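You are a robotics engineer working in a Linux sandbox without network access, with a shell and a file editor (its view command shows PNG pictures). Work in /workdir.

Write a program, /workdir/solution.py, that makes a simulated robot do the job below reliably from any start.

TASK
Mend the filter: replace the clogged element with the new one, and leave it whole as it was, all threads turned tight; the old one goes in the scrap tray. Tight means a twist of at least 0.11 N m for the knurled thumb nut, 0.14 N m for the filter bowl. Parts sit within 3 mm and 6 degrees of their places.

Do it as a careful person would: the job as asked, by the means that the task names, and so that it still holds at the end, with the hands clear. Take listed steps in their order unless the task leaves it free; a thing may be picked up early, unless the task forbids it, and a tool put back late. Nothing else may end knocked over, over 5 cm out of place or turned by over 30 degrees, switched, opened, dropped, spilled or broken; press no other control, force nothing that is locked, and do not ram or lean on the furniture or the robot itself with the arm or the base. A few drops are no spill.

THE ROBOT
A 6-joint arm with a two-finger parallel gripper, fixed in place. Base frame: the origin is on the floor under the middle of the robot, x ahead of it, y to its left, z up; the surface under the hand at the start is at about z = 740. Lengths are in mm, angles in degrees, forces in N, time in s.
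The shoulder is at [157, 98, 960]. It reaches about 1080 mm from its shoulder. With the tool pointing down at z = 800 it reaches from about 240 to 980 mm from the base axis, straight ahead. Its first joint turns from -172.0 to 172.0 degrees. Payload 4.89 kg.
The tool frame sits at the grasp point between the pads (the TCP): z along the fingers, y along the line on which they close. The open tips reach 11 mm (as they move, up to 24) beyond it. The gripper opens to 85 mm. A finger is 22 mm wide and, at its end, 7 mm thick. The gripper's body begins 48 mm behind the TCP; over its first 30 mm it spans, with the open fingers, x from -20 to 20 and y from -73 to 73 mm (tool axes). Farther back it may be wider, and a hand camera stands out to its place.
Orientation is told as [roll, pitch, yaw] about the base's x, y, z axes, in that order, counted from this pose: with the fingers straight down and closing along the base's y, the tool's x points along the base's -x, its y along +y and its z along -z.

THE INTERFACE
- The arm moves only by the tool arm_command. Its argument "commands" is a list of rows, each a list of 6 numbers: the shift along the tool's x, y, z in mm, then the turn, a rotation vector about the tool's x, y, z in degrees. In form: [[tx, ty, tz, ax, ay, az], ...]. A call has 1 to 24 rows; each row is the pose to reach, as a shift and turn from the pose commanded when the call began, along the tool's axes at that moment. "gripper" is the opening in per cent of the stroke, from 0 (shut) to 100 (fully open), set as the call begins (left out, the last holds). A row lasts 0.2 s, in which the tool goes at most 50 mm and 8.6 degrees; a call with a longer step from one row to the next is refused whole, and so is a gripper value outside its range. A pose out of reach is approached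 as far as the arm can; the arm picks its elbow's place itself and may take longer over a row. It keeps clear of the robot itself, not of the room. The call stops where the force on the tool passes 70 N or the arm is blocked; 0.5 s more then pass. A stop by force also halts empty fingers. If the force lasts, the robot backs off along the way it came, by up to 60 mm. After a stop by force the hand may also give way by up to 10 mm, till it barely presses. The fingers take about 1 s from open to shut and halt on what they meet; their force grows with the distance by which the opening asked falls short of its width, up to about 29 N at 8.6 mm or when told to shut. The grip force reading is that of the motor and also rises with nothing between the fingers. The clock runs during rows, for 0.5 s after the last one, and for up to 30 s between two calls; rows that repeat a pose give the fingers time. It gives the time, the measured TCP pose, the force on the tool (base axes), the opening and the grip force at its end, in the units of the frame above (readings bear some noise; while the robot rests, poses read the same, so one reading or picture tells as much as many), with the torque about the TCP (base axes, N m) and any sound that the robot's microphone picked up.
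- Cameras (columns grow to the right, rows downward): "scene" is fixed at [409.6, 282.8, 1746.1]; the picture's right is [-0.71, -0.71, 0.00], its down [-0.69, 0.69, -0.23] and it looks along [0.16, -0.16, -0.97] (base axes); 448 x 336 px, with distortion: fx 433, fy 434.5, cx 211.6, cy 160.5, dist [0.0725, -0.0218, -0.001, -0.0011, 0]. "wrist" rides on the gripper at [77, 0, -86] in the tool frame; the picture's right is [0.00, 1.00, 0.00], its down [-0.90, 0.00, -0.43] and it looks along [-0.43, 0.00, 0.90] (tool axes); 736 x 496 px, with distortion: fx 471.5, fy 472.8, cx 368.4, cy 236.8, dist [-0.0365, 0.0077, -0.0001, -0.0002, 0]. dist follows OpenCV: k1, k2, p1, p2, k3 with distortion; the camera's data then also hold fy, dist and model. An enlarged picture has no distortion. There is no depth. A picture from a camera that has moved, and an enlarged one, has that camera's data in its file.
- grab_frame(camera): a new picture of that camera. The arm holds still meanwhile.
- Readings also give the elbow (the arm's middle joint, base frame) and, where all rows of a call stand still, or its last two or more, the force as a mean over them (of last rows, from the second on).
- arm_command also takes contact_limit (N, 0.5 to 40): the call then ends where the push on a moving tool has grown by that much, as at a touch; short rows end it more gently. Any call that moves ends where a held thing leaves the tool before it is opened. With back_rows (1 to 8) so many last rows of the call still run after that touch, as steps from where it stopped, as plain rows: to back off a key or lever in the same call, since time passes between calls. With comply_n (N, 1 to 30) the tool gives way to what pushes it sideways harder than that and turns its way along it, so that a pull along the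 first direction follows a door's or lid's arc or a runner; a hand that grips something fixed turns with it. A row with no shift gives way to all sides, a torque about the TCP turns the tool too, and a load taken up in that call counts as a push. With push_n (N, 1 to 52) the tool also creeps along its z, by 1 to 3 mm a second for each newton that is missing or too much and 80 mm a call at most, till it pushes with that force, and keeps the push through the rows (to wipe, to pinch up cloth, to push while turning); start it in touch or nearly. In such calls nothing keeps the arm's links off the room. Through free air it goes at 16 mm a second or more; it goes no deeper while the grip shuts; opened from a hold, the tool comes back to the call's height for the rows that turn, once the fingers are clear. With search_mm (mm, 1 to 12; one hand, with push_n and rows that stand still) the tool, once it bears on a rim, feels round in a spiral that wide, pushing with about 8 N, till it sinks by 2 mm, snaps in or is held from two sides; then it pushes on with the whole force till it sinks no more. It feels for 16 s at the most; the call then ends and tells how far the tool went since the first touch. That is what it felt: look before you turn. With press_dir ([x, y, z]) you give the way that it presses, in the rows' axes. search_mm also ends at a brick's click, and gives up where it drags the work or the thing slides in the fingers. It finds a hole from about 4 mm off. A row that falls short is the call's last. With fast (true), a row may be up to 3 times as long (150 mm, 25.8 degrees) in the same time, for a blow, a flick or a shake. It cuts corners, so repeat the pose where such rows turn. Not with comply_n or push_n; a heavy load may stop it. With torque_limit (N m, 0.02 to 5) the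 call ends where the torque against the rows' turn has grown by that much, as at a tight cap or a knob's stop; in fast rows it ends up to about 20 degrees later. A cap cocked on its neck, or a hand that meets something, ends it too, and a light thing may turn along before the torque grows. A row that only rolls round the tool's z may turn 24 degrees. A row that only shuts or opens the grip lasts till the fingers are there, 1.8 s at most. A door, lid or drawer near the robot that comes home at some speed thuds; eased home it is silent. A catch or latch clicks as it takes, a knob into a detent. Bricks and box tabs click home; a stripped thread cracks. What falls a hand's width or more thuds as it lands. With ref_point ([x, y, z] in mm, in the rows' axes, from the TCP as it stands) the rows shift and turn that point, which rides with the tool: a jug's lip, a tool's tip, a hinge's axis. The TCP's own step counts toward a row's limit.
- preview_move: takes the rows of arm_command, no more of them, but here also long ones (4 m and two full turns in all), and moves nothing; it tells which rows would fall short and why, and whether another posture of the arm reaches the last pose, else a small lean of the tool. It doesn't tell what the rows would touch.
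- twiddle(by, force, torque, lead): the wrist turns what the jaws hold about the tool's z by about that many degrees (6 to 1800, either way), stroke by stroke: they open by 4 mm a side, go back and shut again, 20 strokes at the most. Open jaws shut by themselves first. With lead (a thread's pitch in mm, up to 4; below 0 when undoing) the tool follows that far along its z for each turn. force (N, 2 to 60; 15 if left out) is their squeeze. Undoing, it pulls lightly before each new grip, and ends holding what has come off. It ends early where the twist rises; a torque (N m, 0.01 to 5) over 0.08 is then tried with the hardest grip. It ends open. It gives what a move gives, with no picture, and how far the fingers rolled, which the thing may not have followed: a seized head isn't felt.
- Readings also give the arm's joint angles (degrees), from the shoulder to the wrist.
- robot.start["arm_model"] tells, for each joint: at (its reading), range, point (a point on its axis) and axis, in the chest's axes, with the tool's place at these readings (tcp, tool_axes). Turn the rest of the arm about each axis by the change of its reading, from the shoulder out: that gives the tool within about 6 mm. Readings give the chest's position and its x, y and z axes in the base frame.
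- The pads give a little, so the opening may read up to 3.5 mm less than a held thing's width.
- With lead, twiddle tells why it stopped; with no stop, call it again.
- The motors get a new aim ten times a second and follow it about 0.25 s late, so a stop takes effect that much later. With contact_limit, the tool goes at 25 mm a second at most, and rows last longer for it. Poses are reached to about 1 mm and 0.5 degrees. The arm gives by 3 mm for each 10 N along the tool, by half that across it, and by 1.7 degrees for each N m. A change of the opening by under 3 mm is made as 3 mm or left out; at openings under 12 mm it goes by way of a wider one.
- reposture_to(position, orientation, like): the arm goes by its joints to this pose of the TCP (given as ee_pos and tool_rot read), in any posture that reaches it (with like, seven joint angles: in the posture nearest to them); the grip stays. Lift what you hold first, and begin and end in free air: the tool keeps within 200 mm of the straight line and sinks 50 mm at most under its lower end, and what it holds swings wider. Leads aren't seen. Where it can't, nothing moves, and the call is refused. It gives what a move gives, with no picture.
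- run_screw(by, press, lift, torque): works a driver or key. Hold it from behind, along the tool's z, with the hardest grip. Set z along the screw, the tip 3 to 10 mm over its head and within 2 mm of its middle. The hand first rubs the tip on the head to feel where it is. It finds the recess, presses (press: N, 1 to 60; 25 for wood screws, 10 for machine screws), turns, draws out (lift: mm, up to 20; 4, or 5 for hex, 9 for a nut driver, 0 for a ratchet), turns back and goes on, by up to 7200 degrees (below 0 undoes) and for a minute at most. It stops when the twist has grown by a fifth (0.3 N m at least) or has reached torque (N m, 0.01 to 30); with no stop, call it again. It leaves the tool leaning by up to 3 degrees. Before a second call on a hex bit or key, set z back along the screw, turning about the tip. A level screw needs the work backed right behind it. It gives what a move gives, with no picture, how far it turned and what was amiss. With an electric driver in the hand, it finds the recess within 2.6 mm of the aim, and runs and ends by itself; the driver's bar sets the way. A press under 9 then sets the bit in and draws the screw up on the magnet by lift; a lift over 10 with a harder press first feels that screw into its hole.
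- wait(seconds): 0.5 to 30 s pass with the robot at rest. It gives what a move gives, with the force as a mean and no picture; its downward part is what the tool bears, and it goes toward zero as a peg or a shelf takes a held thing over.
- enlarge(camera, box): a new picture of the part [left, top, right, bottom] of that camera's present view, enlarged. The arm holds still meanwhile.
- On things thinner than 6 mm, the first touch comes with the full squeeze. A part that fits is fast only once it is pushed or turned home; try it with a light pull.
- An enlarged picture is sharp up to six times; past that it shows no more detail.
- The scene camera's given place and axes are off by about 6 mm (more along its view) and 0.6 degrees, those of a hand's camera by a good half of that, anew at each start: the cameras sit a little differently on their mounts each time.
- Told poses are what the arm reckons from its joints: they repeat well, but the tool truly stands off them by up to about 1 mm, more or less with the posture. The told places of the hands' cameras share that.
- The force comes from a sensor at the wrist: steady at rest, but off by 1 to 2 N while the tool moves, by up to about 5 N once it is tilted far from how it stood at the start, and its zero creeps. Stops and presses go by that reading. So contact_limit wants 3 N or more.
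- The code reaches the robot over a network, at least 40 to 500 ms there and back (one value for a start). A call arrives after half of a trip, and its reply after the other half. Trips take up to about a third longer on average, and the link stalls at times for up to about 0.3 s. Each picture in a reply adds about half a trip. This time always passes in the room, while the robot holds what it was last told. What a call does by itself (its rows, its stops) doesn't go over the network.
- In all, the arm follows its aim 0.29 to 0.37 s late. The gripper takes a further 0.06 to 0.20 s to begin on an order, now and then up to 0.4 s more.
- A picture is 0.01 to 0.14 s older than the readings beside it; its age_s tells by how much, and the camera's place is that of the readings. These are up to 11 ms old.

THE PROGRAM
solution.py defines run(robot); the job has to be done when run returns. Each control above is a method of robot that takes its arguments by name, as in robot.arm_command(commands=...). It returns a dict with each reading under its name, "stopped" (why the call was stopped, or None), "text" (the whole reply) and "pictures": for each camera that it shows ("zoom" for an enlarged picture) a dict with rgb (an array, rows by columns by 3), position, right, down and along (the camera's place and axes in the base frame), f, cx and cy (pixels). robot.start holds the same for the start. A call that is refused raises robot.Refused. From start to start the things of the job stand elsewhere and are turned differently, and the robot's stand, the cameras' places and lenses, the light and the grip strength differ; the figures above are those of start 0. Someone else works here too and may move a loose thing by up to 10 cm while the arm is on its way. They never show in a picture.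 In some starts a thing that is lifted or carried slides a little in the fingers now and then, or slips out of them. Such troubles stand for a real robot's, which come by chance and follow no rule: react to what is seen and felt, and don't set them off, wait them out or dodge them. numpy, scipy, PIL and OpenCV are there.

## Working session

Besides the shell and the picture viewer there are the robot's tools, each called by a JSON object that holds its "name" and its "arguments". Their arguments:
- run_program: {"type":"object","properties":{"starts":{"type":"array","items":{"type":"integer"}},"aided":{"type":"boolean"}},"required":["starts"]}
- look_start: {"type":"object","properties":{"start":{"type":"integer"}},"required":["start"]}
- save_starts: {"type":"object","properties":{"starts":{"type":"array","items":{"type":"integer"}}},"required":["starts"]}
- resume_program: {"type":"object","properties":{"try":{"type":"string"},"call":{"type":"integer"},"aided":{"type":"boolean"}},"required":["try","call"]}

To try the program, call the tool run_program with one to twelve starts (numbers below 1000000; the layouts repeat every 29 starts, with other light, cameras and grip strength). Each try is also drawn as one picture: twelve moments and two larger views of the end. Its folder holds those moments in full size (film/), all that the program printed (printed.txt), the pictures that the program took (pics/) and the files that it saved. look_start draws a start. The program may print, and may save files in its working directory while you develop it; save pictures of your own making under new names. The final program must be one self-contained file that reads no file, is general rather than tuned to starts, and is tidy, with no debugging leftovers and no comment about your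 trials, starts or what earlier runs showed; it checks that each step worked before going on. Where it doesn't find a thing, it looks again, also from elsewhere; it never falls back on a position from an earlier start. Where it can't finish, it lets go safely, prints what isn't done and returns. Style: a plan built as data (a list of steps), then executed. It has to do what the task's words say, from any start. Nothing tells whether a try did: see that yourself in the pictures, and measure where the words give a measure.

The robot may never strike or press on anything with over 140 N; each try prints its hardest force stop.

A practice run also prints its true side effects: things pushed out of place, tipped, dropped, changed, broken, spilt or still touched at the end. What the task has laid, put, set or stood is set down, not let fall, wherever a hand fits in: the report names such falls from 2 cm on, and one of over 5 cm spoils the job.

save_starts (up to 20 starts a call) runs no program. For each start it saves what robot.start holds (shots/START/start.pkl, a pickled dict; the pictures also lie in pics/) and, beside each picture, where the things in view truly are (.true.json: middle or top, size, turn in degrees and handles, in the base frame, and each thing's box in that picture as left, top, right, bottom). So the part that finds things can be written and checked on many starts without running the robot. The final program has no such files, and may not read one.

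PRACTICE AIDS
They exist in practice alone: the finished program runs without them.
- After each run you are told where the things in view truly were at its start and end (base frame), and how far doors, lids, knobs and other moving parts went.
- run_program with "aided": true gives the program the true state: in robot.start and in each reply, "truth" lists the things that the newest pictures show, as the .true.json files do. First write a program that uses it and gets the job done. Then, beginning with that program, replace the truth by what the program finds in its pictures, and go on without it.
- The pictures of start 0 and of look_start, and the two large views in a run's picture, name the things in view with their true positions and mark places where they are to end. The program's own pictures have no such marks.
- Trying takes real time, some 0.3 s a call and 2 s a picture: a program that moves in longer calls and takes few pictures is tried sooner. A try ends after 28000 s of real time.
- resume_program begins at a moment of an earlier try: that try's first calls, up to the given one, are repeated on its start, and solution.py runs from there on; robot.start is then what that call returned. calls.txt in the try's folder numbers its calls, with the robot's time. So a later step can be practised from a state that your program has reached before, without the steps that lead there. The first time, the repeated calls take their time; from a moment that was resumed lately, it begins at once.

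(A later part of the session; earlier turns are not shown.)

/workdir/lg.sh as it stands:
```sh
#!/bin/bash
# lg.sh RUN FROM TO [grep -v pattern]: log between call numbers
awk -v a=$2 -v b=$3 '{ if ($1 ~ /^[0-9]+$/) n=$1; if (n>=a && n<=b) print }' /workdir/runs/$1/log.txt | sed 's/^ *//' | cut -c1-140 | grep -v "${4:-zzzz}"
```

```bash
cd /workdir; cat > lq.sh <<'E'
#!/bin/bash
# lq.sh RUN FROM TO: short log (no plain moves, no searches)
./lg.sh $1 $2 $3 "PIC\|< search\|^[0-9]* t.* w [0-9.]*$" | cut -c1-${4:-125}
E
chmod +x lq.sh; grep -n "=====\|stopped on its way\|70 N\|passed" runs/025_start7/log.txt | tail -9 | cut -c1-220; n=$(grep "===== screw the bowl" runs/025_start7/log.txt | sed 's/.*at call \([0-9]*\).*/\1/'); ./lg.sh 025_start7 $n $((n+30)) "PIC\|search" | cut -c1-150
```

```text
1763:   996 t2162 700.3 330.4 1058.7 r 0.0 5.0 90.3 F 0.0 -0.2 -0.4 T 0.04 w 85.3 stops so far: 2, the hardest at 70 N
1766:   998 t2170 739.3 59.8 1059.2 r 0.0 5.2 -89.9 F -0.2 -0.2 -0.6 T 0.04 w 85.3 stops so far: 2, the hardest at 70 N
1767:   999 t2171 739.1 59.8 1060.0 r 0.0 5.2 -90.3 F -0.5 -0.2 -0.5 T 0.03 w 85.3 stops so far: 2, the hardest at 70 N
1770:  1001 t2176 714.9 207.2 916.2 r -0.5 0.0 -0.1 F -0.1 -0.4 0.0 T 0.05 w 85.3 stops so far: 2, the hardest at 70 N
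1775:   1003 t2179 710.9 194.4 833.4 r 0.0 0.2 -0.1 F 0.0 0.0 0.1 T 0.04 w 0.0 stops so far: 2, the hardest at 70 N
1776:   1004 t2184 711.7 195.0 806.5 r -0.1 0.2 -0.1 F -0.2 -0.2 0.4 T 0.07 w 0.0 stops so far: 2, the hardest at 70 N
1779: ===== let go safely at call 1004 cpu 166 mount [-0.01 -0.57 -0.34  0.15  0.16  0.04]
1780: 1005 t2187 710.2 195.0 1129.9 r 0.0 -0.1 -0.1 F 0.1 -0.3 -0.5 T 0.06 w 0.0 stops so far: 2, the hardest at 70 N
1781: 1006 t2189 619.7 29.3 1129.6 r 0.2 5.0 -0.1 F -0.1 0.0 0.0 T 0.05 w 85.3 stops so far: 2, the hardest at 70 N
< sight filter head True [703.7 113.1 740.0 tilt 0 yaw -118] 0.83
< sight clogged element True [676.8 -63.6 743.9 tilt 0 yaw -118] 0.65
< shows_fitted True
===== screw the bowl tight at call 425 cpu 19 mount [-0.01 -0.57 -0.34  0.15  0.16  0.04]
> pick_up filter bowl
426 t898 597.8 342.2 916.7 r 0.0 0.0 -0.2 F -0.1 -0.5 0.1 T 0.02 w 85.3
< sight filter bowl False [598.1 341.9 753.7 tilt 0 yaw -158] 0.02
> find filter bowl [598.1 341.9 753.7 tilt 0 yaw -158]
428 t901 598.6 341.5 950.5 r 0.0 0.0 -0.3 F 0.2 -0.5 -0.1 T 0.01 w 85.3
430 t904 598.4 341.6 1039.9 r 0.0 -0.1 -0.3 F 0.0 -0.2 0.1 T 0.02 w 85.3
431 t907 598.5 341.7 1039.8 r 0.1 0.0 70.2 F -0.2 -0.2 -0.1 T 0.01 w 85.3
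433 t913 598.4 341.8 1039.9 r -0.1 -0.1 -70.0 F 0.0 -0.1 -0.3 T 0.03 w 85.3
435 t916 598.3 342.0 1130.1 r 0.0 -0.1 -69.9 F -0.3 -0.4 -0.4 T 0.01 w 85.3
436 t919 620.5 29.5 1130.1 r 0.2 5.2 0.0 F 0.0 0.0 0.5 T 0.02 w 85.3
438 t923 619.9 400.9 1129.0 r -0.1 5.2 -0.1 F -0.1 -0.6 0.4 T 0.03 w 85.3
440 t927 720.6 230.0 1130.4 r 0.0 5.1 -0.1 F -0.2 0.2 0.1 T 0.02 w 85.3
442 t931 480.3 229.4 1129.0 r 0.0 4.9 -0.1 F 0.1 -0.2 0.2 T 0.02 w 85.3
444 t935 598.4 560.3 1099.6 r -0.2 4.7 40.2 F -0.1 0.0 0.2 T 0.04 w 85.3
446 t937 599.0 560.5 1130.6 r 0.1 4.8 40.2 F -0.6 0.0 0.4 T 0.03 w 85.3
447 t942 640.1 -199.8 1130.6 r 0.0 5.0 -30.0 F -0.1 0.0 0.2 T 0.02 w 85.3
449 t948 699.7 329.8 1059.2 r -0.1 5.0 89.8 F 0.0 -0.2 0.4 T 0.02 w 85.3
451 t955 741.0 59.7 1059.9 r -0.4 4.9 -90.0 F -0.5 -0.2 -0.2 T 0.01 w 85.3
452 t956 740.0 60.6 1061.0 r 0.1 5.0 -89.9 F -0.3 -0.5 -0.4 T 0.05 w 85.3
454 t961 722.6 132.0 916.9 r 0.0 0.0 -0.1 F 0.1 -0.2 0.4 T 0.04 w 85.3
< sight filter bowl True [656.5 146.3 776.6 tilt 88 yaw -28] 0.69
```

```bash
cd /workdir; ./lq.sh 025_start13 183 215
```

```text
TRUE clogged element 761 70 836 yaw -156 tilt 0
HOLD clogged element [-0.8 -0.8 18. ] tilt 0
TRUE clogged element 760 70 913 yaw -156 tilt 0
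> set_down .
TRUE clogged element 686 -50 913 yaw -156 tilt 0
#### DROP clogged element 10 14 153
186 t404 686.3 -49.6 931.4 r -0.2 0.0 -0.1 F 0.1 -0.1 -0.2 T 0.0 w 31.4 heard: thud
TRUE clogged element 686 -50 763 yaw -161 tilt 0
SLID clogged element [  0.3   0.2 168.4] tilt 0
! set_down Slipped('it slipped out of the fingers')
> recover it slipped out of the fingers clogged element
> find clogged element [685.9 -49.7 744.0 tilt 0 yaw 0]
> pick_up clogged element
< sight clogged element True [686.0 -49.2 744.0 tilt 0 yaw -0] 0.87
< best_grasp <686.0 -49.2 782.0 y-10 p0.0> 5.25
< sight clogged element True [686.1 -49.1 744.0 tilt 0 yaw -0] 0.84
TRUE clogged element 687 -52 763 yaw -161 tilt 0
TRUE scrap tray 668 -87 752 yaw -100 tilt 0
TRUE clogged element 687 -51 787 yaw -161 tilt 0
HOLD clogged element [-0.8 -1.9 19.7] tilt 0
TRUE scrap tray 668 -87 776 yaw -100 tilt 1
> set_down .
> carry <663.9 -85.2 931.0 y0 p0.0>
TRUE clogged element 664 -87 911 yaw -151 tilt 0
TRUE scrap tray 651 -125 900 yaw -90 tilt 1
TRUE clogged element 664 -88 911 yaw -151 tilt 0
TRUE scrap tray 652 -126 899 yaw -90 tilt 1
< measure_grasp clogged element 16.80 -0.10 16.54 lean -39.39 match 0.59
< sight scrap tray False [663.9 -85.2 740.0 tilt 0 yaw 169] 0.12
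> find scrap tray [663.9 -85.2 740.0 tilt 0 yaw 169]
TRUE clogged element 664 -87 930 yaw -151 tilt 0
TRUE scrap tray 652 -125 919 yaw -90 tilt 1
TRUE clogged element 664 -86 930 yaw -151 tilt 0
< measure_grasp clogged element 16.80 -0.09 16.54 lean -39.39 match 0.57
> carry <663.9 -85.2 1040.0 y70 p0.0>
TRUE clogged element 665 -86 1020 yaw -82 tilt 0
TRUE scrap tray 697 -110 1009 yaw -20 tilt 1
< measure_grasp clogged element 17.88 -0.12 15.47 lean -39.83 match 0.63
TRUE clogged element 663 -87 1020 yaw 138 tilt 0
TRUE scrap tray 623 -88 1009 yaw -160 tilt 1
< measure_grasp clogged element 17.94 -0.11 15.52 lean -39.83 match 0.58
> carry <620.0 30.0 1130.0 y0 p5.0>
TRUE clogged element 620 28 1110 yaw -153 tilt 5
TRUE scrap tray 606 -10 1100 yaw -90 tilt 5
< measure_grasp clogged element 17.92 -0.10 15.50 lean -39.83 match 0.56
TRUE clogged element 619 384 1111 yaw -153 tilt 5
TRUE scrap tray 605 345 1101 yaw -90 tilt 5
TRUE clogged element 620 398 1111 yaw -154 tilt 5
TRUE scrap tray 606 360 1101 yaw -90 tilt 5
< measure_grasp clogged element 17.89 -0.10 15.46 lean -39.83 match 0.57
```

```bash
cd /workdir; ./lg.sh 025_start7 455 480 "PIC\|search" | cut -c1-190; grep -n "TRUE filter bowl" runs/025_start7/log.txt | sed -n 12,24p | cut -c1-80; ./lq.sh 025_start7 303 335
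```

```text
< sight filter bowl True [656.5 146.3 776.6 tilt 88 yaw -28] 0.69
456 t963 696.7 124.0 916.9 r 0.0 0.0 0.3 F 0.2 -0.3 -0.1 T 0.02 w 85.3
< sight filter bowl True [656.3 150.5 776.3 tilt 84 yaw -28] 0.65
< sight clogged element False [676.8 -63.6 743.9 tilt 0 yaw -118] 0.06
< best_grasp <676.7 139.5 790.8 y-28 p0.0> -5.27
> drag filter bowl
458 t966 681.5 131.0 916.8 r 0.0 0.0 -19.9 F 0.2 -0.5 0.0 T 0.04 w 0.0
459 t967 681.6 131.6 868.8 r -0.1 0.0 -19.8 F -0.9 -1.6 3.7 T 0.05 w 7.5 stops so far: 1, the hardest at 70 N stopped in row 3: the force on
! drag Trouble('the arm was stopped on its way')
! pick_up Trouble('the arm was stopped on its way')
> recover the arm was stopped on its way filter bowl
460 t969 681.8 131.9 868.6 r -0.1 -0.1 -19.8 F -0.3 0.6 3.6 T 0.03 w 17.9 stops so far: 1, the hardest at 70 N
461 t971 682.2 131.6 917.4 r 0.0 0.3 -19.9 F -0.4 -0.3 -0.3 T 0.02 w 17.9 stops so far: 1, the hardest at 70 N
> find filter bowl [656.3 150.5 776.3 tilt 84 yaw -28]
462 t972 681.6 131.7 949.9 r 0.0 0.3 -19.9 F 0.2 0.0 0.0 T 0.03 w 17.9 stops so far: 1, the hardest at 70 N
463 t974 656.4 149.9 950.4 r -0.1 0.0 0.1 F 0.2 -0.5 0.2 T 0.03 w 85.3 stops so far: 1, the hardest at 70 N
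465 t977 656.7 150.0 1040.4 r 0.1 0.0 0.0 F -0.1 -0.2 -0.5 T 0.03 w 85.3 stops so far: 1, the hardest at 70 N
466 t980 656.2 150.3 1040.0 r 0.0 0.0 69.9 F -0.1 -0.9 -0.1 T 0.03 w 85.3 stops so far: 1, the hardest at 70 N
468 t986 656.2 150.3 1040.0 r 0.1 -0.1 -69.8 F 0.2 -0.2 -0.1 T 0.04 w 85.3 stops so far: 1, the hardest at 70 N
470 t989 656.2 150.0 1129.8 r 0.2 -0.1 -69.8 F -0.1 -0.5 -0.4 T 0.02 w 85.3 stops so far: 1, the hardest at 70 N
471 t992 619.6 29.8 1129.9 r 0.2 5.0 -0.1 F -0.3 -0.1 0.5 T 0.03 w 85.3 stops so far: 1, the hardest at 70 N
473 t997 620.5 400.4 1129.3 r 0.0 5.1 -0.2 F -0.2 -0.9 0.1 T 0.02 w 85.3 stops so far: 1, the hardest at 70 N
475 t1000 720.7 229.8 1130.3 r 0.1 5.1 -0.2 F -0.5 0.2 0.5 T 0.03 w 85.3 stops so far: 1, the hardest at 70 N
477 t1004 480.0 229.1 1130.0 r 0.0 4.9 0.2 F -0.2 -0.2 0.7 T 0.02 w 85.3 stops so far: 1, the hardest at 70 N
479 t1008 599.7 560.2 1098.9 r 0.1 5.2 40.0 F 0.4 -0.3 0.4 T 0.03 w 85.3 stops so far: 1, the hardest at 70 N
195:        TRUE filter bowl 599 341 817 yaw -37 tilt 0
197:        TRUE filter bowl 599 341 807 yaw -37 tilt 0
199:        TRUE filter bowl 599 341 801 yaw -37 tilt 0
316:         TRUE filter bowl 598 301 803 yaw -28 tilt 49
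509:        TRUE filter bowl 590 305 800 yaw -21 tilt 57
515:        TRUE filter bowl 578 297 797 yaw 14 tilt 62
517:        TRUE filter bowl 110 925 24 yaw -90 tilt 90
TRUE baffle disc 696 296 784 yaw -115 tilt 0
HOLD baffle disc [-0.3 -1.7 21.4] tilt 0
> offer baffle .
> carry <703.9 113.2 919.0 y-0 p0.0>
TRUE baffle disc 702 155 874 yaw -122 tilt 1
#### DROP baffle 16 21 129
TRUE baffle disc 709 197 754 yaw 63 tilt 151
SLID baffle disc [ -9.2  40.6 141.2] tilt 151
! carry Slipped('it slipped out of the fingers')
! offer Slipped('it slipped out of the fingers')
> recover it slipped out of the fingers baffle
> shows_fitted baffle 14
< sight filter head True [703.5 113.3 740.0 tilt 0 yaw -118] 0.80
< sight clogged element True [676.6 -63.4 744.0 tilt 0 yaw -118] 0.69
< shows_fitted False
> find baffle [700.8 156.4 752.0 tilt 0 yaw 0]
> pick_up baffle
< sight baffle True [707.4 198.9 752.0 tilt 0 yaw 0] 0.70
< best_grasp <707.4 198.9 778.0 y-60 p0.0> 9.40
< best_grasp <707.4 198.9 778.0 y-60 p0.0> 9.40
< sight baffle True [707.0 202.7 752.0 tilt 0 yaw 0] 0.57
TRUE baffle disc 718 202 756 yaw 68 tilt 139
TRUE baffle disc 710 200 753 yaw 63 tilt 154
! pick_up Trouble('the fingers did not close squarely on the baffle')
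> recover the fingers did not close squarely on the baffle baffle
> find baffle [706.9 202.9 752.3 tilt 0 yaw 0]
> pick_up baffle
< sight baffle True [707.3 201.0 752.0 tilt 0 yaw -0] 0.73
< best_grasp <707.3 201.0 778.0 y-90 p0.0> 9.10
< best_grasp <707.3 201.0 778.0 y-90 p0.0> 9.10
< sight baffle True [710.3 206.2 752.0 tilt 0 yaw -0] 0.66
```

```bash
cd /workdir; ./lq.sh 025_start26 60 92 | grep -v "sight [nf]"; n=$(grep "===== push the" runs/025_start26/log.txt | sed 's/.*at call \([0-9]*\).*/\1/'); ./lq.sh 025_start26 $n $((n+12))
```

```text
TRUE bowl guard 668 283 934 yaw -63 tilt 1
> set_down .
TRUE bowl guard 685 537 934 yaw -63 tilt 1
#### DROP bowl guard 17 22 153
62 t135 685.0 537.0 956.6 r -0.1 0.2 -0.1 F 0.1 -0.4 0.2 T 0.0 w 60.3 heard: thud
TRUE new element 664 531 771 yaw -157 tilt 0
TRUE bowl guard 723 622 782 yaw 93 tilt 90
SLID bowl guard [-38.5  85.4 174.3] tilt 90
TRUE bowl guard 719 667 782 yaw 93 tilt 90
SLID bowl guard [-34.4 130.5 174.2] tilt 90
! set_down Slipped('it slipped out of the fingers')
> recover it slipped out of the fingers bowl guard
> find bowl guard [684.7 536.8 754.0 tilt 0 yaw 0]
> pick_up bowl guard
< sight bowl guard True [678.2 665.0 782.1 tilt 90 yaw 3] 0.58
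< best_grasp <716.1 667.2 789.3 y3 p-20.0> 9.97
< best_grasp <716.1 667.2 789.3 y3 p-20.0> 9.97
< sight bowl guard True [678.6 665.4 782.2 tilt 90 yaw 3] 0.53
TRUE bowl guard 720 668 807 yaw 94 tilt 90
HOLD bowl guard [-0.8 -0.1  8.6] tilt 90
> lay_down
> carry <744.6 113.6 957.0 y0 p0.0>
TRUE bowl guard 735 353 851 yaw 103 tilt 101
TRUE bowl guard 746 114 948 yaw 109 tilt 110
TRUE bowl guard 746 113 948 yaw 109 tilt 110
TRUE baffle disc 668 283 839 yaw -63 tilt 0
< measure_grasp bowl guard 38.80 0.08 -5.95 lean -110.23 match 0.64
< sight scrap tray True [748.2 113.6 740.0 tilt 0 yaw -152] 0.71
TRUE bowl guard 669 -136 949 yaw -135 tilt 90
TRUE bowl guard 669 -136 789 yaw -135 tilt 90
TRUE bowl guard 669 -136 790 yaw -135 tilt 90
< measure_grasp bowl guard 38.14 0.16 -5.73 lean -110.23 match 0.58
TRUE bowl guard 670 -137 784 yaw -135 tilt 90
TRUE bowl guard 668 -137 775 yaw -134 tilt 90
85 t192 671.0 -139.4 776.1 r -0.2 -20.0 135.1 F -0.6 -0.1 -0.3 T -0.02 w 56.2 stopped in row 10: touch
TRUE bowl guard 668 -137 768 yaw -135 tilt 90
TRUE bowl guard 671 -134 768 yaw -135 tilt 90
SLID bowl guard [-0.8 -3.8  8.9] tilt 90
< sight bowl guard True [701.7 -164.2 768.2 tilt 91 yaw 135] 0.74
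> pick_up bowl guard
< sight bowl guard True [701.7 -164.2 768.0 tilt 92 yaw 135] 0.76
< best_grasp <655.3 -117.2 765.7 y-45 p-40.0> 9.55
< best_grasp <655.3 -117.2 765.7 y-45 p-40.0> 9.55
< sight filter head True [668.3 283.0 740.0 tilt 0 yaw 117] 0.78
< sight clogged element True [745.5 111.0 743.6 tilt 0 yaw 117] 0.93
< shows_fitted True
===== push the guard home at call 522 cpu 29 mount [-0.89 -1.37  2.05 -0.1  -0.2  -0.12]
> pick_up bowl guard
< sight bowl guard True [788.5 627.4 752.0 tilt 0 yaw 110] 0.74
< best_grasp <788.5 627.4 816.0 y0 p0.0> -42.70
< sight bowl guard True [788.9 627.7 752.1 tilt 0 yaw 110] 0.77
529 t1266 750.1 595.2 843.9 r -0.1 -0.1 0.0 F 0.1 0.2 0.3 T -0.01 w 70.3 stopped in row 14: touch
! pick_up Trouble('the hand met something on its way to the bowl guard')
> recover the hand met something on its way to the bowl guard bowl guard
> find bowl guard [786.3 626.1 753.3 tilt 0 yaw 110]
```

```bash
cd /workdir; ./lq.sh 025_start15 20 50 | grep -v "sight [n]"; echo; ./lg.sh 025_start28 45 75 "PIC\|^[0-9]* t.* w [0-9.]*$" | cut -c1-120 | head -30; echo;  ./lg.sh 025_start27 160 195 "PIC\|^[0-9]* t.* w [0-9.]*$" | cut -c1-120 | head -24
```

```text
20 t39 698.8 205.5 869.8 r -0.2 -0.1 0.1 F -0.9 0.2 -1.6 T -0.03 w 56.3 heard: pop
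TRUE bowl guard 699 205 848 yaw -145 tilt 0
HOLD bowl guard [-0.2 -0.4 21.8] tilt 0
TRUE bowl guard 698 205 935 yaw -145 tilt 0
> set_down .
TRUE bowl guard 698 221 934 yaw -145 tilt 1
#### DROP bowl guard 1 28 152
TRUE bowl guard 697 222 907 yaw -143 tilt 2
SLID bowl guard [ 0.6  1.2 49.4] tilt 2
TRUE bowl guard 697 221 907 yaw -143 tilt 0
TRUE filter head 681 237 796 yaw -160 tilt 0
TRUE knurled thumb nut 681 237 851 yaw -160 tilt 0
TRUE filter bowl 681 237 833 yaw -160 tilt 0
TRUE bowl guard 672 568 911 yaw -140 tilt 28
SLID bowl guard [14.9 -7.7 46.3] tilt 28
TRUE clogged element 681 237 815 yaw -160 tilt 0
TRUE bowl guard 669 598 910 yaw -140 tilt 28
< measure_grasp bowl guard -0.33 -0.04 69.32 lean -0.00 match 0.26
< sight service board True [655.1 540.6 740.0 tilt 0 yaw -86] 0.73
TRUE bowl guard 674 606 802 yaw -140 tilt 29
< measure_grasp bowl guard -0.33 -0.05 76.60 lean 0.00 match 0.22
TRUE bowl guard 675 606 802 yaw -140 tilt 29
31 t60 689.8 613.3 848.2 r 0.0 -0.1 0.0 F 0.2 0.1 0.8 T 0.0 w 57.6 stopped in row 3: touch
TRUE bowl guard 674 606 802 yaw -140 tilt 29
< measure_grasp bowl guard -0.33 -0.14 75.19 lean 0.00 match 0.22
! set_down Trouble('the bowl guard meets something above its place')
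> recover the bowl guard meets something above its place bowl guard
TRUE bowl guard 674 607 822 yaw -139 tilt 29
TRUE bowl guard 674 607 908 yaw -140 tilt 30
> set_down .
TRUE bowl guard 669 596 909 yaw -140 tilt 29
< measure_grasp bowl guard -0.33 -0.27 83.76 lean 0.00 match 0.23
< sight service board True [655.0 540.7 740.0 tilt 0 yaw -85] 0.72
TRUE bowl guard 673 607 809 yaw -140 tilt 29
< measure_grasp bowl guard -0.33 -0.31 97.05 lean 0.00 match 0.23
TRUE bowl guard 673 607 818 yaw -140 tilt 29
TRUE bowl guard 674 608 809 yaw -140 tilt 29
41 t77 689.4 614.0 848.3 r 0.0 0.0 0.0 F -0.2 -0.1 0.7 T 0.01 w 57.6 stopped in row 11: touch
TRUE bowl guard 674 607 802 yaw -140 tilt 29
TRUE bowl guard 658 600 796 yaw -109 tilt 0
SLID bowl guard [ 31.4 -14.   52.3] tilt 0
< sight bowl guard True [658.4 600.2 754.1 tilt 0 yaw 0] 0.83
< sight bowl guard True [658.5 600.5 754.0 tilt 0 yaw -0] 0.78
===== unscrew the bowl at call 47 cpu 4 mount [-1.37 -0.31 -4.53 -0.01 -0.16  0.02]
> take_off filter bowl
TRUE baffle disc 681 237 839 yaw -160 tilt 0
< sight filter head True [681.0 238.0 740.0 tilt 0 yaw -160] 0.77

TRUE bowl guard 752 243 932 yaw -112 tilt 0
#### DROP bowl guard 4 25 153
TRUE bowl guard 904 329 768 yaw 62 tilt 90
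SLID bowl guard [-151.4   86.9  188.8] tilt 90
TRUE air filter leaflet 1067 179 873 yaw -83 tilt 0
TRUE bowl guard 902 325 768 yaw 62 tilt 90
SLID bowl guard [-149.3   82.9  188.8] tilt 90
! set_down Slipped('it slipped out of the fingers')
> recover it slipped out of the fingers bowl guard
> shows_fitted bowl guard 14
TRUE baffle disc 750 185 839 yaw -112 tilt 0
< sight filter head True [750.0 184.8 740.0 tilt 0 yaw -112] 0.79
< shows_fitted False
> find bowl guard [752.2 242.3 752.0 tilt 0 yaw 0]
< search bowl guard (0.33 [918.7 298.6 768.0 tilt 90 yaw 149])
< search bowl guard (0.49 [856.5 333.4 768.0 tilt 90 yaw -28])
< search bowl guard (0.35 [702.6 203.6 780.0 tilt 88 yaw -22])
< search bowl guard (0.62 [480.4 -207.3 768.0 tilt 90 yaw 2])
> pick_up bowl guard
< search bowl guard (0.22 [559.5 -81.9 768.0 tilt 90 yaw 90])
< sight bowl guard False [480.4 -207.3 768.0 tilt 90 yaw 2] 0.02
> find bowl guard [480.4 -207.3 768.0 tilt 90 yaw 2]
< search bowl guard (0.23 [555.5 -217.6 768.0 tilt 90 yaw 90])
< search bowl guard (0.26 [568.1 -246.8 768.0 tilt 90 yaw -90])
< search bowl guard (0.37 [568.6 -151.3 768.0 tilt 90 yaw 90])
< search bowl guard (0.54 [478.4 -196.8 768.0 tilt 90 yaw -1])

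TRUE knurled thumb nut 736 481 898 yaw -147 tilt 0
#### DROP thumb nut 16 21 153
TRUE knurled thumb nut 737 481 844 yaw -141 tilt 0
SLID knurled thumb nut [ 0.2  0.2 75.2] tilt 0
! set_down Slipped('it slipped out of the fingers')
> recover it slipped out of the fingers thumb nut
> find thumb nut [737.1 481.4 754.0 tilt 0 yaw 0]
< search thumb nut (0.37 [770.9 481.8 764.7 tilt 90 yaw -10])
< search thumb nut (0.53 [746.0 504.0 754.0 tilt 0 yaw -0])
> pick_up thumb nut
< search thumb nut (0.42 [754.7 433.3 764.7 tilt 90 yaw -37])
< sight thumb nut True [754.7 433.3 764.7 tilt 90 yaw -37] 0.42
< sight new element True [709.8 418.7 752.3 tilt 0 yaw -0] 0.72
< sight bowl guard True [722.4 486.3 754.0 tilt 1 yaw -131] 0.61
< sight filter bowl True [788.0 401.0 753.6 tilt 0 yaw -0] 0.64
< search thumb nut (0.36 [768.8 507.4 764.7 tilt 90 yaw 27])
< sight thumb nut False [754.7 433.3 764.7 tilt 90 yaw -37] 0.00
> find thumb nut [754.7 433.3 764.7 tilt 90 yaw -37]
< search thumb nut (0.53 [735.0 221.6 762.7 tilt 90 yaw 21])
< search thumb nut (0.25 [733.3 262.1 762.7 tilt 90 yaw -75])
< sight thumb nut False [735.0 221.6 762.7 tilt 90 yaw 21] 0.01
> find thumb nut [735.0 221.6 762.7 tilt 90 yaw 21]
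< search thumb nut (0.26 [715.2 238.5 762.7 tilt 90 yaw 46])
< search thumb nut (0.56 [747.2 598.6 764.7 tilt 90 yaw -90])
```

```bash
cd /workdir; ./lq.sh 025_start3 23 75 | grep -v "sight [bfc]" | head -50; grep -h SLID runs/02[123]*/log.txt | cut -c1-70 | sed 's/^ *//' | paste - - -
```

```text
TRUE new element 868 302 779 yaw 17 tilt 90
HOLD new element [-0.2 -0.3 17.8] tilt 90
> set_down .
> carry <731.6 392.0 931.0 y-30 p0.0>
TRUE new element 731 392 885 yaw 4 tilt 131
#### DROP new element 19 21 133
25 t47 730.6 392.2 902.7 r -0.3 -0.2 -30.1 F 0.2 0.2 0.3 T -0.01 w 31.5 heard: thud, thud
TRUE new element 565 391 92 yaw -75 tilt 104
SLID new element [145.5 -79.8 810.6] tilt 104
26 t48 730.6 392.2 902.7 r -0.3 -0.2 -30.1 F 0.2 0.2 0.3 T 0.0 w 0.0 heard: thud, thud
TRUE new element 647 676 14 yaw -30 tilt 90
SLID new element [217.8 208.3 886.9] tilt 90
! carry Slipped('it slipped out of the fingers')
! set_down Slipped('it slipped out of the fingers')
> recover it slipped out of the fingers new element
TRUE new element 651 673 14 yaw -30 tilt 90
> find new element [743.4 384.6 754.0 tilt 0 yaw 0]
> pick_up new element
< sight new element True [985.8 65.9 754.0 tilt 90 yaw -101] 0.61
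< best_grasp <979.4 32.1 769.8 y-101 p25.0> -15.65
> drag new element
60 t111 975.5 45.3 798.1 r -0.2 0.2 29.9 F 0.6 0.4 0.5 T 0.01 w 0.0 stopped in row 12: touch
TRUE air filter leaflet 1104 218 873 yaw -101 tilt 0
< sight new element True [986.5 66.1 754.0 tilt 91 yaw -100] 0.62
< best_grasp <980.3 32.3 769.7 y-100 p25.0> -16.10
> drag new element
68 t125 975.6 46.0 796.4 r 0.1 0.2 29.9 F 0.8 -0.2 0.6 T 0.0 w 0.0 stopped in row 15: touch
< sight new element True [986.6 66.1 754.0 tilt 91 yaw -100] 0.62
< best_grasp <980.4 32.2 769.6 y-100 p25.0> -16.17
> drag new element
SLID filter bowl [-2.4 -0.3 19.5] tilt 2	SLID filter bowl [-3.  -0.8 21.7] tilt 3	SLID new element [-13.9  -0.3  29.7] tilt 180
SLID filter bowl [-0.6 -0.5 23.9] tilt 0	SLID filter bowl [ 1.   0.9 23.5] tilt 0	SLID bowl guard [-0.8 -1.1 25.2] tilt 1
SLID bowl guard [-0.1 -0.2 26.4] tilt 0	SLID knurled thumb nut [-17.9  12.4 173.8] tilt 0	SLID bowl guard [ -7.7  91.6 164.7] tilt 0
SLID filter bowl [-0.4  1.2 20. ] tilt 0	SLID knurled thumb nut [-14.7   1.5 160.2] tilt 0	SLID new element [-6.6  0.  15.3] tilt 180
SLID baffle disc [-1.   0.  15.9] tilt 0	SLID baffle disc [-0.4 -0.1 18.6] tilt 0	SLID baffle disc [ 0.2 -0.3 16.4] tilt 1
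SLID knurled thumb nut [-0.4  0.  17.1] tilt 0	SLID bowl guard [ 58.6  37.2 193.7] tilt 90	SLID filter bowl [ 0.7  0.2 27.3] tilt 1
SLID filter bowl [-0.4 -0.3 26.9] tilt 0	SLID baffle disc [ 23.6  33.7 160.4] tilt 0	SLID bowl guard [-4.000e-01 -1.000e-01  1.672e+02] tilt 0
SLID new element [-1.6 -0.1 17.2] tilt 0	SLID new element [ 17.4  44.1 176.9] tilt 90	SLID baffle disc [-0.1 -0.2 24.1] tilt 1
SLID knurled thumb nut [ 0.9 -0.1 24. ] tilt 0	SLID filter bowl [  2.8 -12.3 157.9] tilt 0	SLID filter bowl [ 0.3 -0.5 22.8] tilt 0
```

```bash
cd /workdir; ./lq.sh 025_start0 372 440 | grep -v "sight [fcs]\|TRUE baffle\|TRUE knur" | uniq | cut -c1-100 | head -60
```

```text
TRUE bowl guard 675 210 938 yaw -121 tilt 0
#### DROP bowl guard 28 34 157
373 t749 674.4 209.7 960.8 r -0.1 0.0 -0.3 F -0.3 -0.2 -0.5 T -0.02 w 60.4 heard: thud
TRUE bowl guard 791 292 768 yaw -178 tilt 90
SLID bowl guard [-116.2   83.2  192.7] tilt 90
! carry Slipped('it slipped out of the fingers')
! offer Slipped('it slipped out of the fingers')
> recover it slipped out of the fingers bowl guard
> find bowl guard [674.6 209.6 752.0 tilt 0 yaw 0]
> pick_up bowl guard
< sight bowl guard True [792.6 248.9 768.1 tilt 90 yaw 92] 0.70
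< best_grasp <791.7 281.5 778.8 y-88 p0.0> -31.74
> drag bowl guard
393 t784 796.5 289.9 820.6 r 0.0 -0.1 -0.1 F -0.1 -0.3 1.4 T 0.0 w 0.0 stopped in row 15: touch
TRUE bowl guard 778 291 768 yaw -178 tilt 90
TRUE bowl guard 760 290 768 yaw 2 tilt 90
TRUE bowl guard 759 290 768 yaw 2 tilt 90
< sight bowl guard True [773.1 248.7 767.8 tilt 91 yaw 91] 0.48
< sight bowl guard True [770.5 248.8 767.9 tilt 90 yaw 91] 0.42
< best_grasp <769.7 281.4 778.4 y-89 p0.0> -11.34
> drag bowl guard
402 t798 775.3 289.5 820.4 r 0.2 0.2 0.1 F -0.1 0.4 1.5 T -0.02 w 0.0 stopped in row 16: touch
TRUE bowl guard 760 290 768 yaw 2 tilt 90
TRUE bowl guard 748 290 768 yaw 2 tilt 90
TRUE bowl guard 749 290 768 yaw 2 tilt 90
< sight bowl guard True [770.2 249.2 767.9 tilt 90 yaw 91] 0.40
< best_grasp <769.3 281.7 778.4 y-89 p0.0> -10.92
> drag bowl guard
TRUE bowl guard 746 290 768 yaw 2 tilt 90
! drag Trouble('the bowl guard is no longer where it was')
! pick_up Trouble('the bowl guard is no longer where it was')
> recover the bowl guard is no longer where it was bowl guard
> find bowl guard [770.2 249.2 767.9 tilt 90 yaw 91]
> pick_up bowl guard
< sight bowl guard True [747.4 247.0 767.9 tilt 91 yaw 92] 0.76
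< best_grasp <746.2 287.6 775.2 y92 p0.0> 9.08
< sight bowl guard True [747.8 247.7 768.0 tilt 90 yaw 92] 0.81
TRUE bowl guard 746 287 768 yaw 2 tilt 90
HOLD bowl guard [ 1.4  0.6 32.7] tilt 90
> lay_down
> carry <548.7 -48.5 957.0 y0 p0.0>
429 t851 731.8 263.9 820.7 r 0.0 0.1 85.3 F -0.5 -0.2 0.9 T -0.01 w 0.0 stopped in row 4: the held t
TRUE bowl guard 733 275 768 yaw -4 tilt 90
SLID bowl guard [-11.3  -0.3  52.7] tilt 90
! carry Slipped('it slipped out of the fingers')
! lay_down Slipped('it slipped out of the fingers')
> recover it slipped out of the fingers bowl guard
431 t854 731.6 263.8 841.9 r -0.1 0.1 85.3 F -0.4 -0.2 -0.3 T -0.04 w 0.0 stopped in row 3: the held
TRUE bowl guard 729 276 768 yaw -4 tilt 90
> find bowl guard [728.4 222.8 740.0 tilt 0 yaw 0]
> pick_up bowl guard
< sight bowl guard True [726.3 233.6 768.0 tilt 90 yaw 88] 0.65
< best_grasp <728.8 299.6 767.7 y88 p50.0> 9.12
< sight bowl guard True [726.2 233.2 768.2 tilt 90 yaw 85] 0.72
```

```bash
cd /workdir; cat mk.sh; wc -l dev/p*.py; cat dev/p0_head.py dev/p1_arm.py
```

```text
#!/bin/bash
# usage: mk.sh [extra files]   builds solution.py
cd /workdir/dev; cat p0_head.py p1_arm.py p2_shapes.py p3_vision.py p4_bench.py p5_job.py p6_plan.py "$@" > ../solution.py; python -m py_compile ../solution.py && wc -l ../solution.py
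   96 dev/p0_head.py
  187 dev/p1_arm.py
  200 dev/p2_shapes.py
  196 dev/p3_vision.py
  179 dev/p4_bench.py
  594 dev/p5_job.py
   46 dev/p6_plan.py
 1498 total
"""Replace the clogged element of a bowl filter.

The filter comes apart from the top (guard, bowl, thumb nut, baffle, element) onto its
service board, and goes together again the other way round. Things are found by colour in
the hand camera's pictures and measured by laying the edges of simple solids over them.
PLAN, at the end, lists the steps. Lengths are in mm, angles in degrees.
"""
import itertools
from dataclasses import dataclass, field, replace

import cv2
import numpy as np
from scipy.spatial import ConvexHull
from scipy.spatial.transform import Rotation

TABLE = 740.0
UP = np.array([0.0, 0.0, 1.0])
TOOL_DOWN = np.diag([-1.0, 1.0, -1.0])


class Trouble(Exception):
    """A step did not work out."""


class Slipped(Trouble):
    """The part in the hand is no longer there."""


# ---------------------------------------------------------------- geometry

def turn(axes, degrees):
    return Rotation.from_euler(axes, degrees, degrees=True).as_matrix()


def spin(vector):
    return Rotation.from_rotvec(vector).as_matrix()


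def tool_axes(yaw, pitch=0.0):
    """Tool axes for a heading and a lean; a lean below zero lowers the hand camera."""
    return turn("yz", [pitch, yaw]) @ TOOL_DOWN


def at_height(point, z):
    return np.array([point[0], point[1], z], float)


def flat_distance(a, b):
    return float(np.hypot(a[0] - b[0], a[1] - b[1]))


def heading(vector):
    return float(np.degrees(np.arctan2(vector[1], vector[0])))


def wrap(angle):
    return (angle + 180.0) % 360.0 - 180.0


def unit(vector):
    return vector / np.maximum(np.linalg.norm(vector, axis=-1, keepdims=True), 1e-9)


def grid(*ranges):
    return np.array(list(itertools.product(*ranges)), float)


def steps_within(reach, step):
    return step * np.arange(-(reach // step), reach // step + 1)


@dataclass
class Pose:
    origin: np.ndarray
    axes: np.ndarray = field(default_factory=lambda: np.eye(3))

    def __call__(self, points):
        return self.origin + np.asarray(points, float) @ self.axes.T

    def __matmul__(self, other):
        return Pose(self(other.origin), self.axes @ other.axes)

    def local(self, points):
        return (np.asarray(points, float) - self.origin) @ self.axes

    @property
    def inverse(self):
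        return Pose(-self.origin @ self.axes, self.axes.T)

    @property
    def axis(self):
        return self.axes[:, 2]

    @property
    def tilt(self):
        return float(np.degrees(np.arccos(np.clip(self.axes[2, 2], -1, 1))))


# ---------------------------------------------------------------- the arm

STROKE = 85.0
GIVE = np.array([0.15, 0.15, 0.3])          # mm per newton, tool axes
MAX_ROWS = 24
EMPTY_STEP, CARRYING_STEP = 40.0, 15.0      # mm a row
WRIST_END = 160.0                           # how far the last joint is rolled either way
SWING_CENTRE = np.array([60.0, 0.0, 960.0])
WRIST_LINKS = (133.5, 100.0, 242.0)         # from the forearm to the TCP: sideways, onward, along the tool
ARM_REACH = 811.0                           # upper arm and forearm, nearly stretched


def tip_reach(opening):
    """How far the fingertips stand beyond the TCP."""
    return float(np.interp(opening, [0, 22, 28, 36, 46, 56, 70, 85],
                           [23.8, 24.1, 23.7, 23.0, 21.7, 19.8, 16.3, 11.0]))


def finger_boxes(opening):
    """The fingers and their links as boxes in the tool frame: the ranges of x, y and z."""
    tip, half = tip_reach(opening), opening / 2
    return [((-x, x), (side * inner, side * outer), (back, front))
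            for side in (-1, 1)
            for x, inner, outer, back, front in ((11, half, half + 8, tip - 19, tip),
                                                 (11, half, half + 15, tip - 38, tip - 19),
                                                 (18, half, half + 27, tip - 52, tip - 38),
                                                 (20, half + 4, min(half + 42, 73), -48, tip - 52))]


def hand_points(opening):
    """Points that fill the fingers, the gripper's body, its camera and the wrist, in the tool frame."""
    half = min(opening / 2 + 42, 73)
    boxes = finger_boxes(opening) + [((-20, 20), (-half, half), (-78, -48)), ((-38, 38), (-38, 38), (-150, -78)),
                                     ((55, 98), (-30, 30), (-110, -72)), ((-50, 50), (-50, 50), (-290, -150))]
    return np.vstack([grid(*(np.linspace(a, b, 2 + int(abs(b - a) / (8 if box[2][1] > -48 else 20))) for a, b in box))
                      for box in boxes])


def spare_reach(hand):
    """How much farther the arm could stretch than it has to for this pose."""
    sideways, onward, along = WRIST_LINKS
    wrist = hand([0, 0, -along]) - SWING_CENTRE
    swing = np.arctan2(wrist[1], wrist[0]) - np.arcsin(sideways / max(np.hypot(*wrist[:2]), sideways))
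    side = np.array([-np.sin(swing), np.cos(swing), 0.0])
    return ARM_REACH - float(np.linalg.norm(wrist - sideways * side - onward * unit(np.cross(hand.axis, side))))


@dataclass
class Aim:
    """A pose of the tool, as the moves take it."""
    point: np.ndarray
    yaw: float = 0.0
    pitch: float = 0.0

    @property
    def hand(self):
        return Pose(self.point, tool_axes(self.yaw, self.pitch))

    def at(self, z):
        return replace(self, point=at_height(self.point, z))

    def raised(self, rise):
        return self.at(self.point[2] + rise)

    def unlikeness(self, other):
        """Millimetres and degrees by which two poses differ, added up."""
        turns = abs(wrap(self.yaw - other.yaw)) + abs(self.pitch - other.pitch)
        return float(np.linalg.norm(self.point - other.point)) + turns

    def way_to(self, goal, step):
        """The poses on the straight way to another, one for each row, at most `step` mm apart."""
        shift, swing, lean = goal.point - self.point, goal.yaw - self.yaw, goal.pitch - self.pitch
        count = int(np.ceil(max(np.linalg.norm(shift) / step, np.hypot(swing, lean) / 7.6, 1)))
        return [Aim(self.point + share * shift, self.yaw + share * swing, self.pitch + share * lean)
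                for share in np.arange(1, count + 1) / count]

    def within_reach(self):
        """The same pose, drawn toward the robot if it has to be."""
        aim, inward = self, unit(at_height(SWING_CENTRE - self.point, 0))
        for _ in range(3):
            aim = replace(aim, point=aim.point + max(0.0, -spare_reach(aim.hand)) * inward)
        return aim


class Arm:
    """Absolute moves on top of arm_command, which takes steps from the commanded pose."""

    def __init__(self, robot):
        self.robot = robot
        self.reading = robot.start
        self.held_width = None
        self.tare()
        self.commanded = self.hand

    @property
    def hand(self):
        return Pose(np.array(self.reading["ee_pos"], float), turn("xyz", self.reading["tool_rot"]) @ TOOL_DOWN)

    @property
    def opening(self):
        return self.reading["gripper_width"]

    @property
    def raw_force(self):
        return np.array(self.reading.get("mean force", self.reading["contact_force"]), float)

    @property
    def force(self):
        return self.raw_force - self.zero

    @property
    def twist(self):
        return self.reading["torque"][2]

    @property
    def wrist(self):
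        return self.reading["joint angles"][-1]

    @property
    def aim(self):
        """The commanded pose; its heading counts on past half a turn, as the wrist joint does."""
        rough = self.reading["joint angles"][0] - self.wrist
        yaw = rough + wrap(heading(self.commanded.axes[:, 1]) - 90.0 - rough)
        along = turn("z", -yaw) @ self.commanded.axis
        return Aim(self.commanded.origin, yaw, float(np.degrees(np.arctan2(-along[0], -along[2]))))

    def yaw_for_wrist(self, point, wrist):
        """About which heading the tool has at `point` when the wrist joint stands at this angle."""
        swing = wrap(heading(point - SWING_CENTRE) - heading(self.hand.origin - SWING_CENTRE))
        return self.reading["joint angles"][0] + swing - wrist

    def tare(self):
        self.zero = self.raw_force

    def send(self, rows, opening=None, **options):
        """Run rows and keep track of the commanded pose. True if something stopped them."""
        if opening is not None:
            options["gripper"] = float(np.clip(100.0 * opening / STROKE, 0, 100))
            self.held_width = None if opening else self.held_width
        rows = np.array(rows, float)
        self.reading = self.robot.arm_command(commands=rows.tolist(), **options)
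        stopped, hand = self.reading["stopped"], self.hand
        asked = self.commanded @ Pose(rows[-1, :3], spin(np.radians(rows[-1, 3:])))
        load = self.force @ hand.axes
        loaded = np.linalg.norm(load) > 1.5 and hand.axis[2] < -0.99
        felt = hand(-GIVE * load * loaded)
        trust = 1.0 if stopped or "push_n" in options or np.linalg.norm(felt - asked.origin) > 3 else 0.5
        lag = Rotation.from_matrix(asked.axes.T @ hand.axes).as_rotvec()
        self.commanded = Pose(asked.origin + trust * (felt - asked.origin), asked.axes @ spin(trust * lag))
        if self.held_width and (self.opening < self.held_width - 6.0 or "left the tool" in (stopped or "")):
            self.held_width = None
            raise Slipped("it slipped out of the fingers")
        return bool(stopped)

    def follow(self, way, **options):
        """Go through poses, each as nearly as the reach allows. True if something stopped it."""
        for done in range(0, len(way), MAX_ROWS):
            rows = [self.commanded.inverse @ aim.within_reach().hand for aim in way[done:done + MAX_ROWS]]
            rows = [[*row.origin, *Rotation.from_matrix(row.axes).as_rotvec(degrees=True)] for row in rows]
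            if self.send(rows, **options):
                return True
        return False

    def move(self, goal, step=None, rest=0, **options):
        """Go straight to a pose, in rows of `step` mm, and stay for `rest` rows. True if something stopped it."""
        step = step or (CARRYING_STEP if self.held_width else EMPTY_STEP)
        return self.follow(self.aim.way_to(goal, step) + [goal] * rest, **options)

    def wriggle(self):
        """Press lightly downward and feel round till what is held sinks off the rim on which it bears."""
        self.send([[0] * 6] * 2, push_n=4.0, search_mm=3.0, press_dir=(-UP @ self.commanded.axes).tolist())

    def grip(self, opening):
        self.send([[0] * 6], opening=opening)

    def roll(self, degrees, lead=0.0, step=23.0, about=(0.0, 0.0), **options):
        """Turn about a line along the tool (above zero: anticlockwise from above), as on a thread."""
        about = at_height(about, 0)
        count = int(np.ceil(max(abs(degrees) / step, 1)))
        for done in range(0, count, MAX_ROWS - 1):
            angles = degrees / count * np.arange(1, min(count - done, MAX_ROWS - 1) + 1)
            rows = [[*(about - turn("z", -angle) @ about - lead * angle / 360 * UP), 0, 0, -angle] for angle in angles]
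            if self.send([[0] * 6] * ("opening" in options and not done) + rows, **options):
                return True
        return False
```

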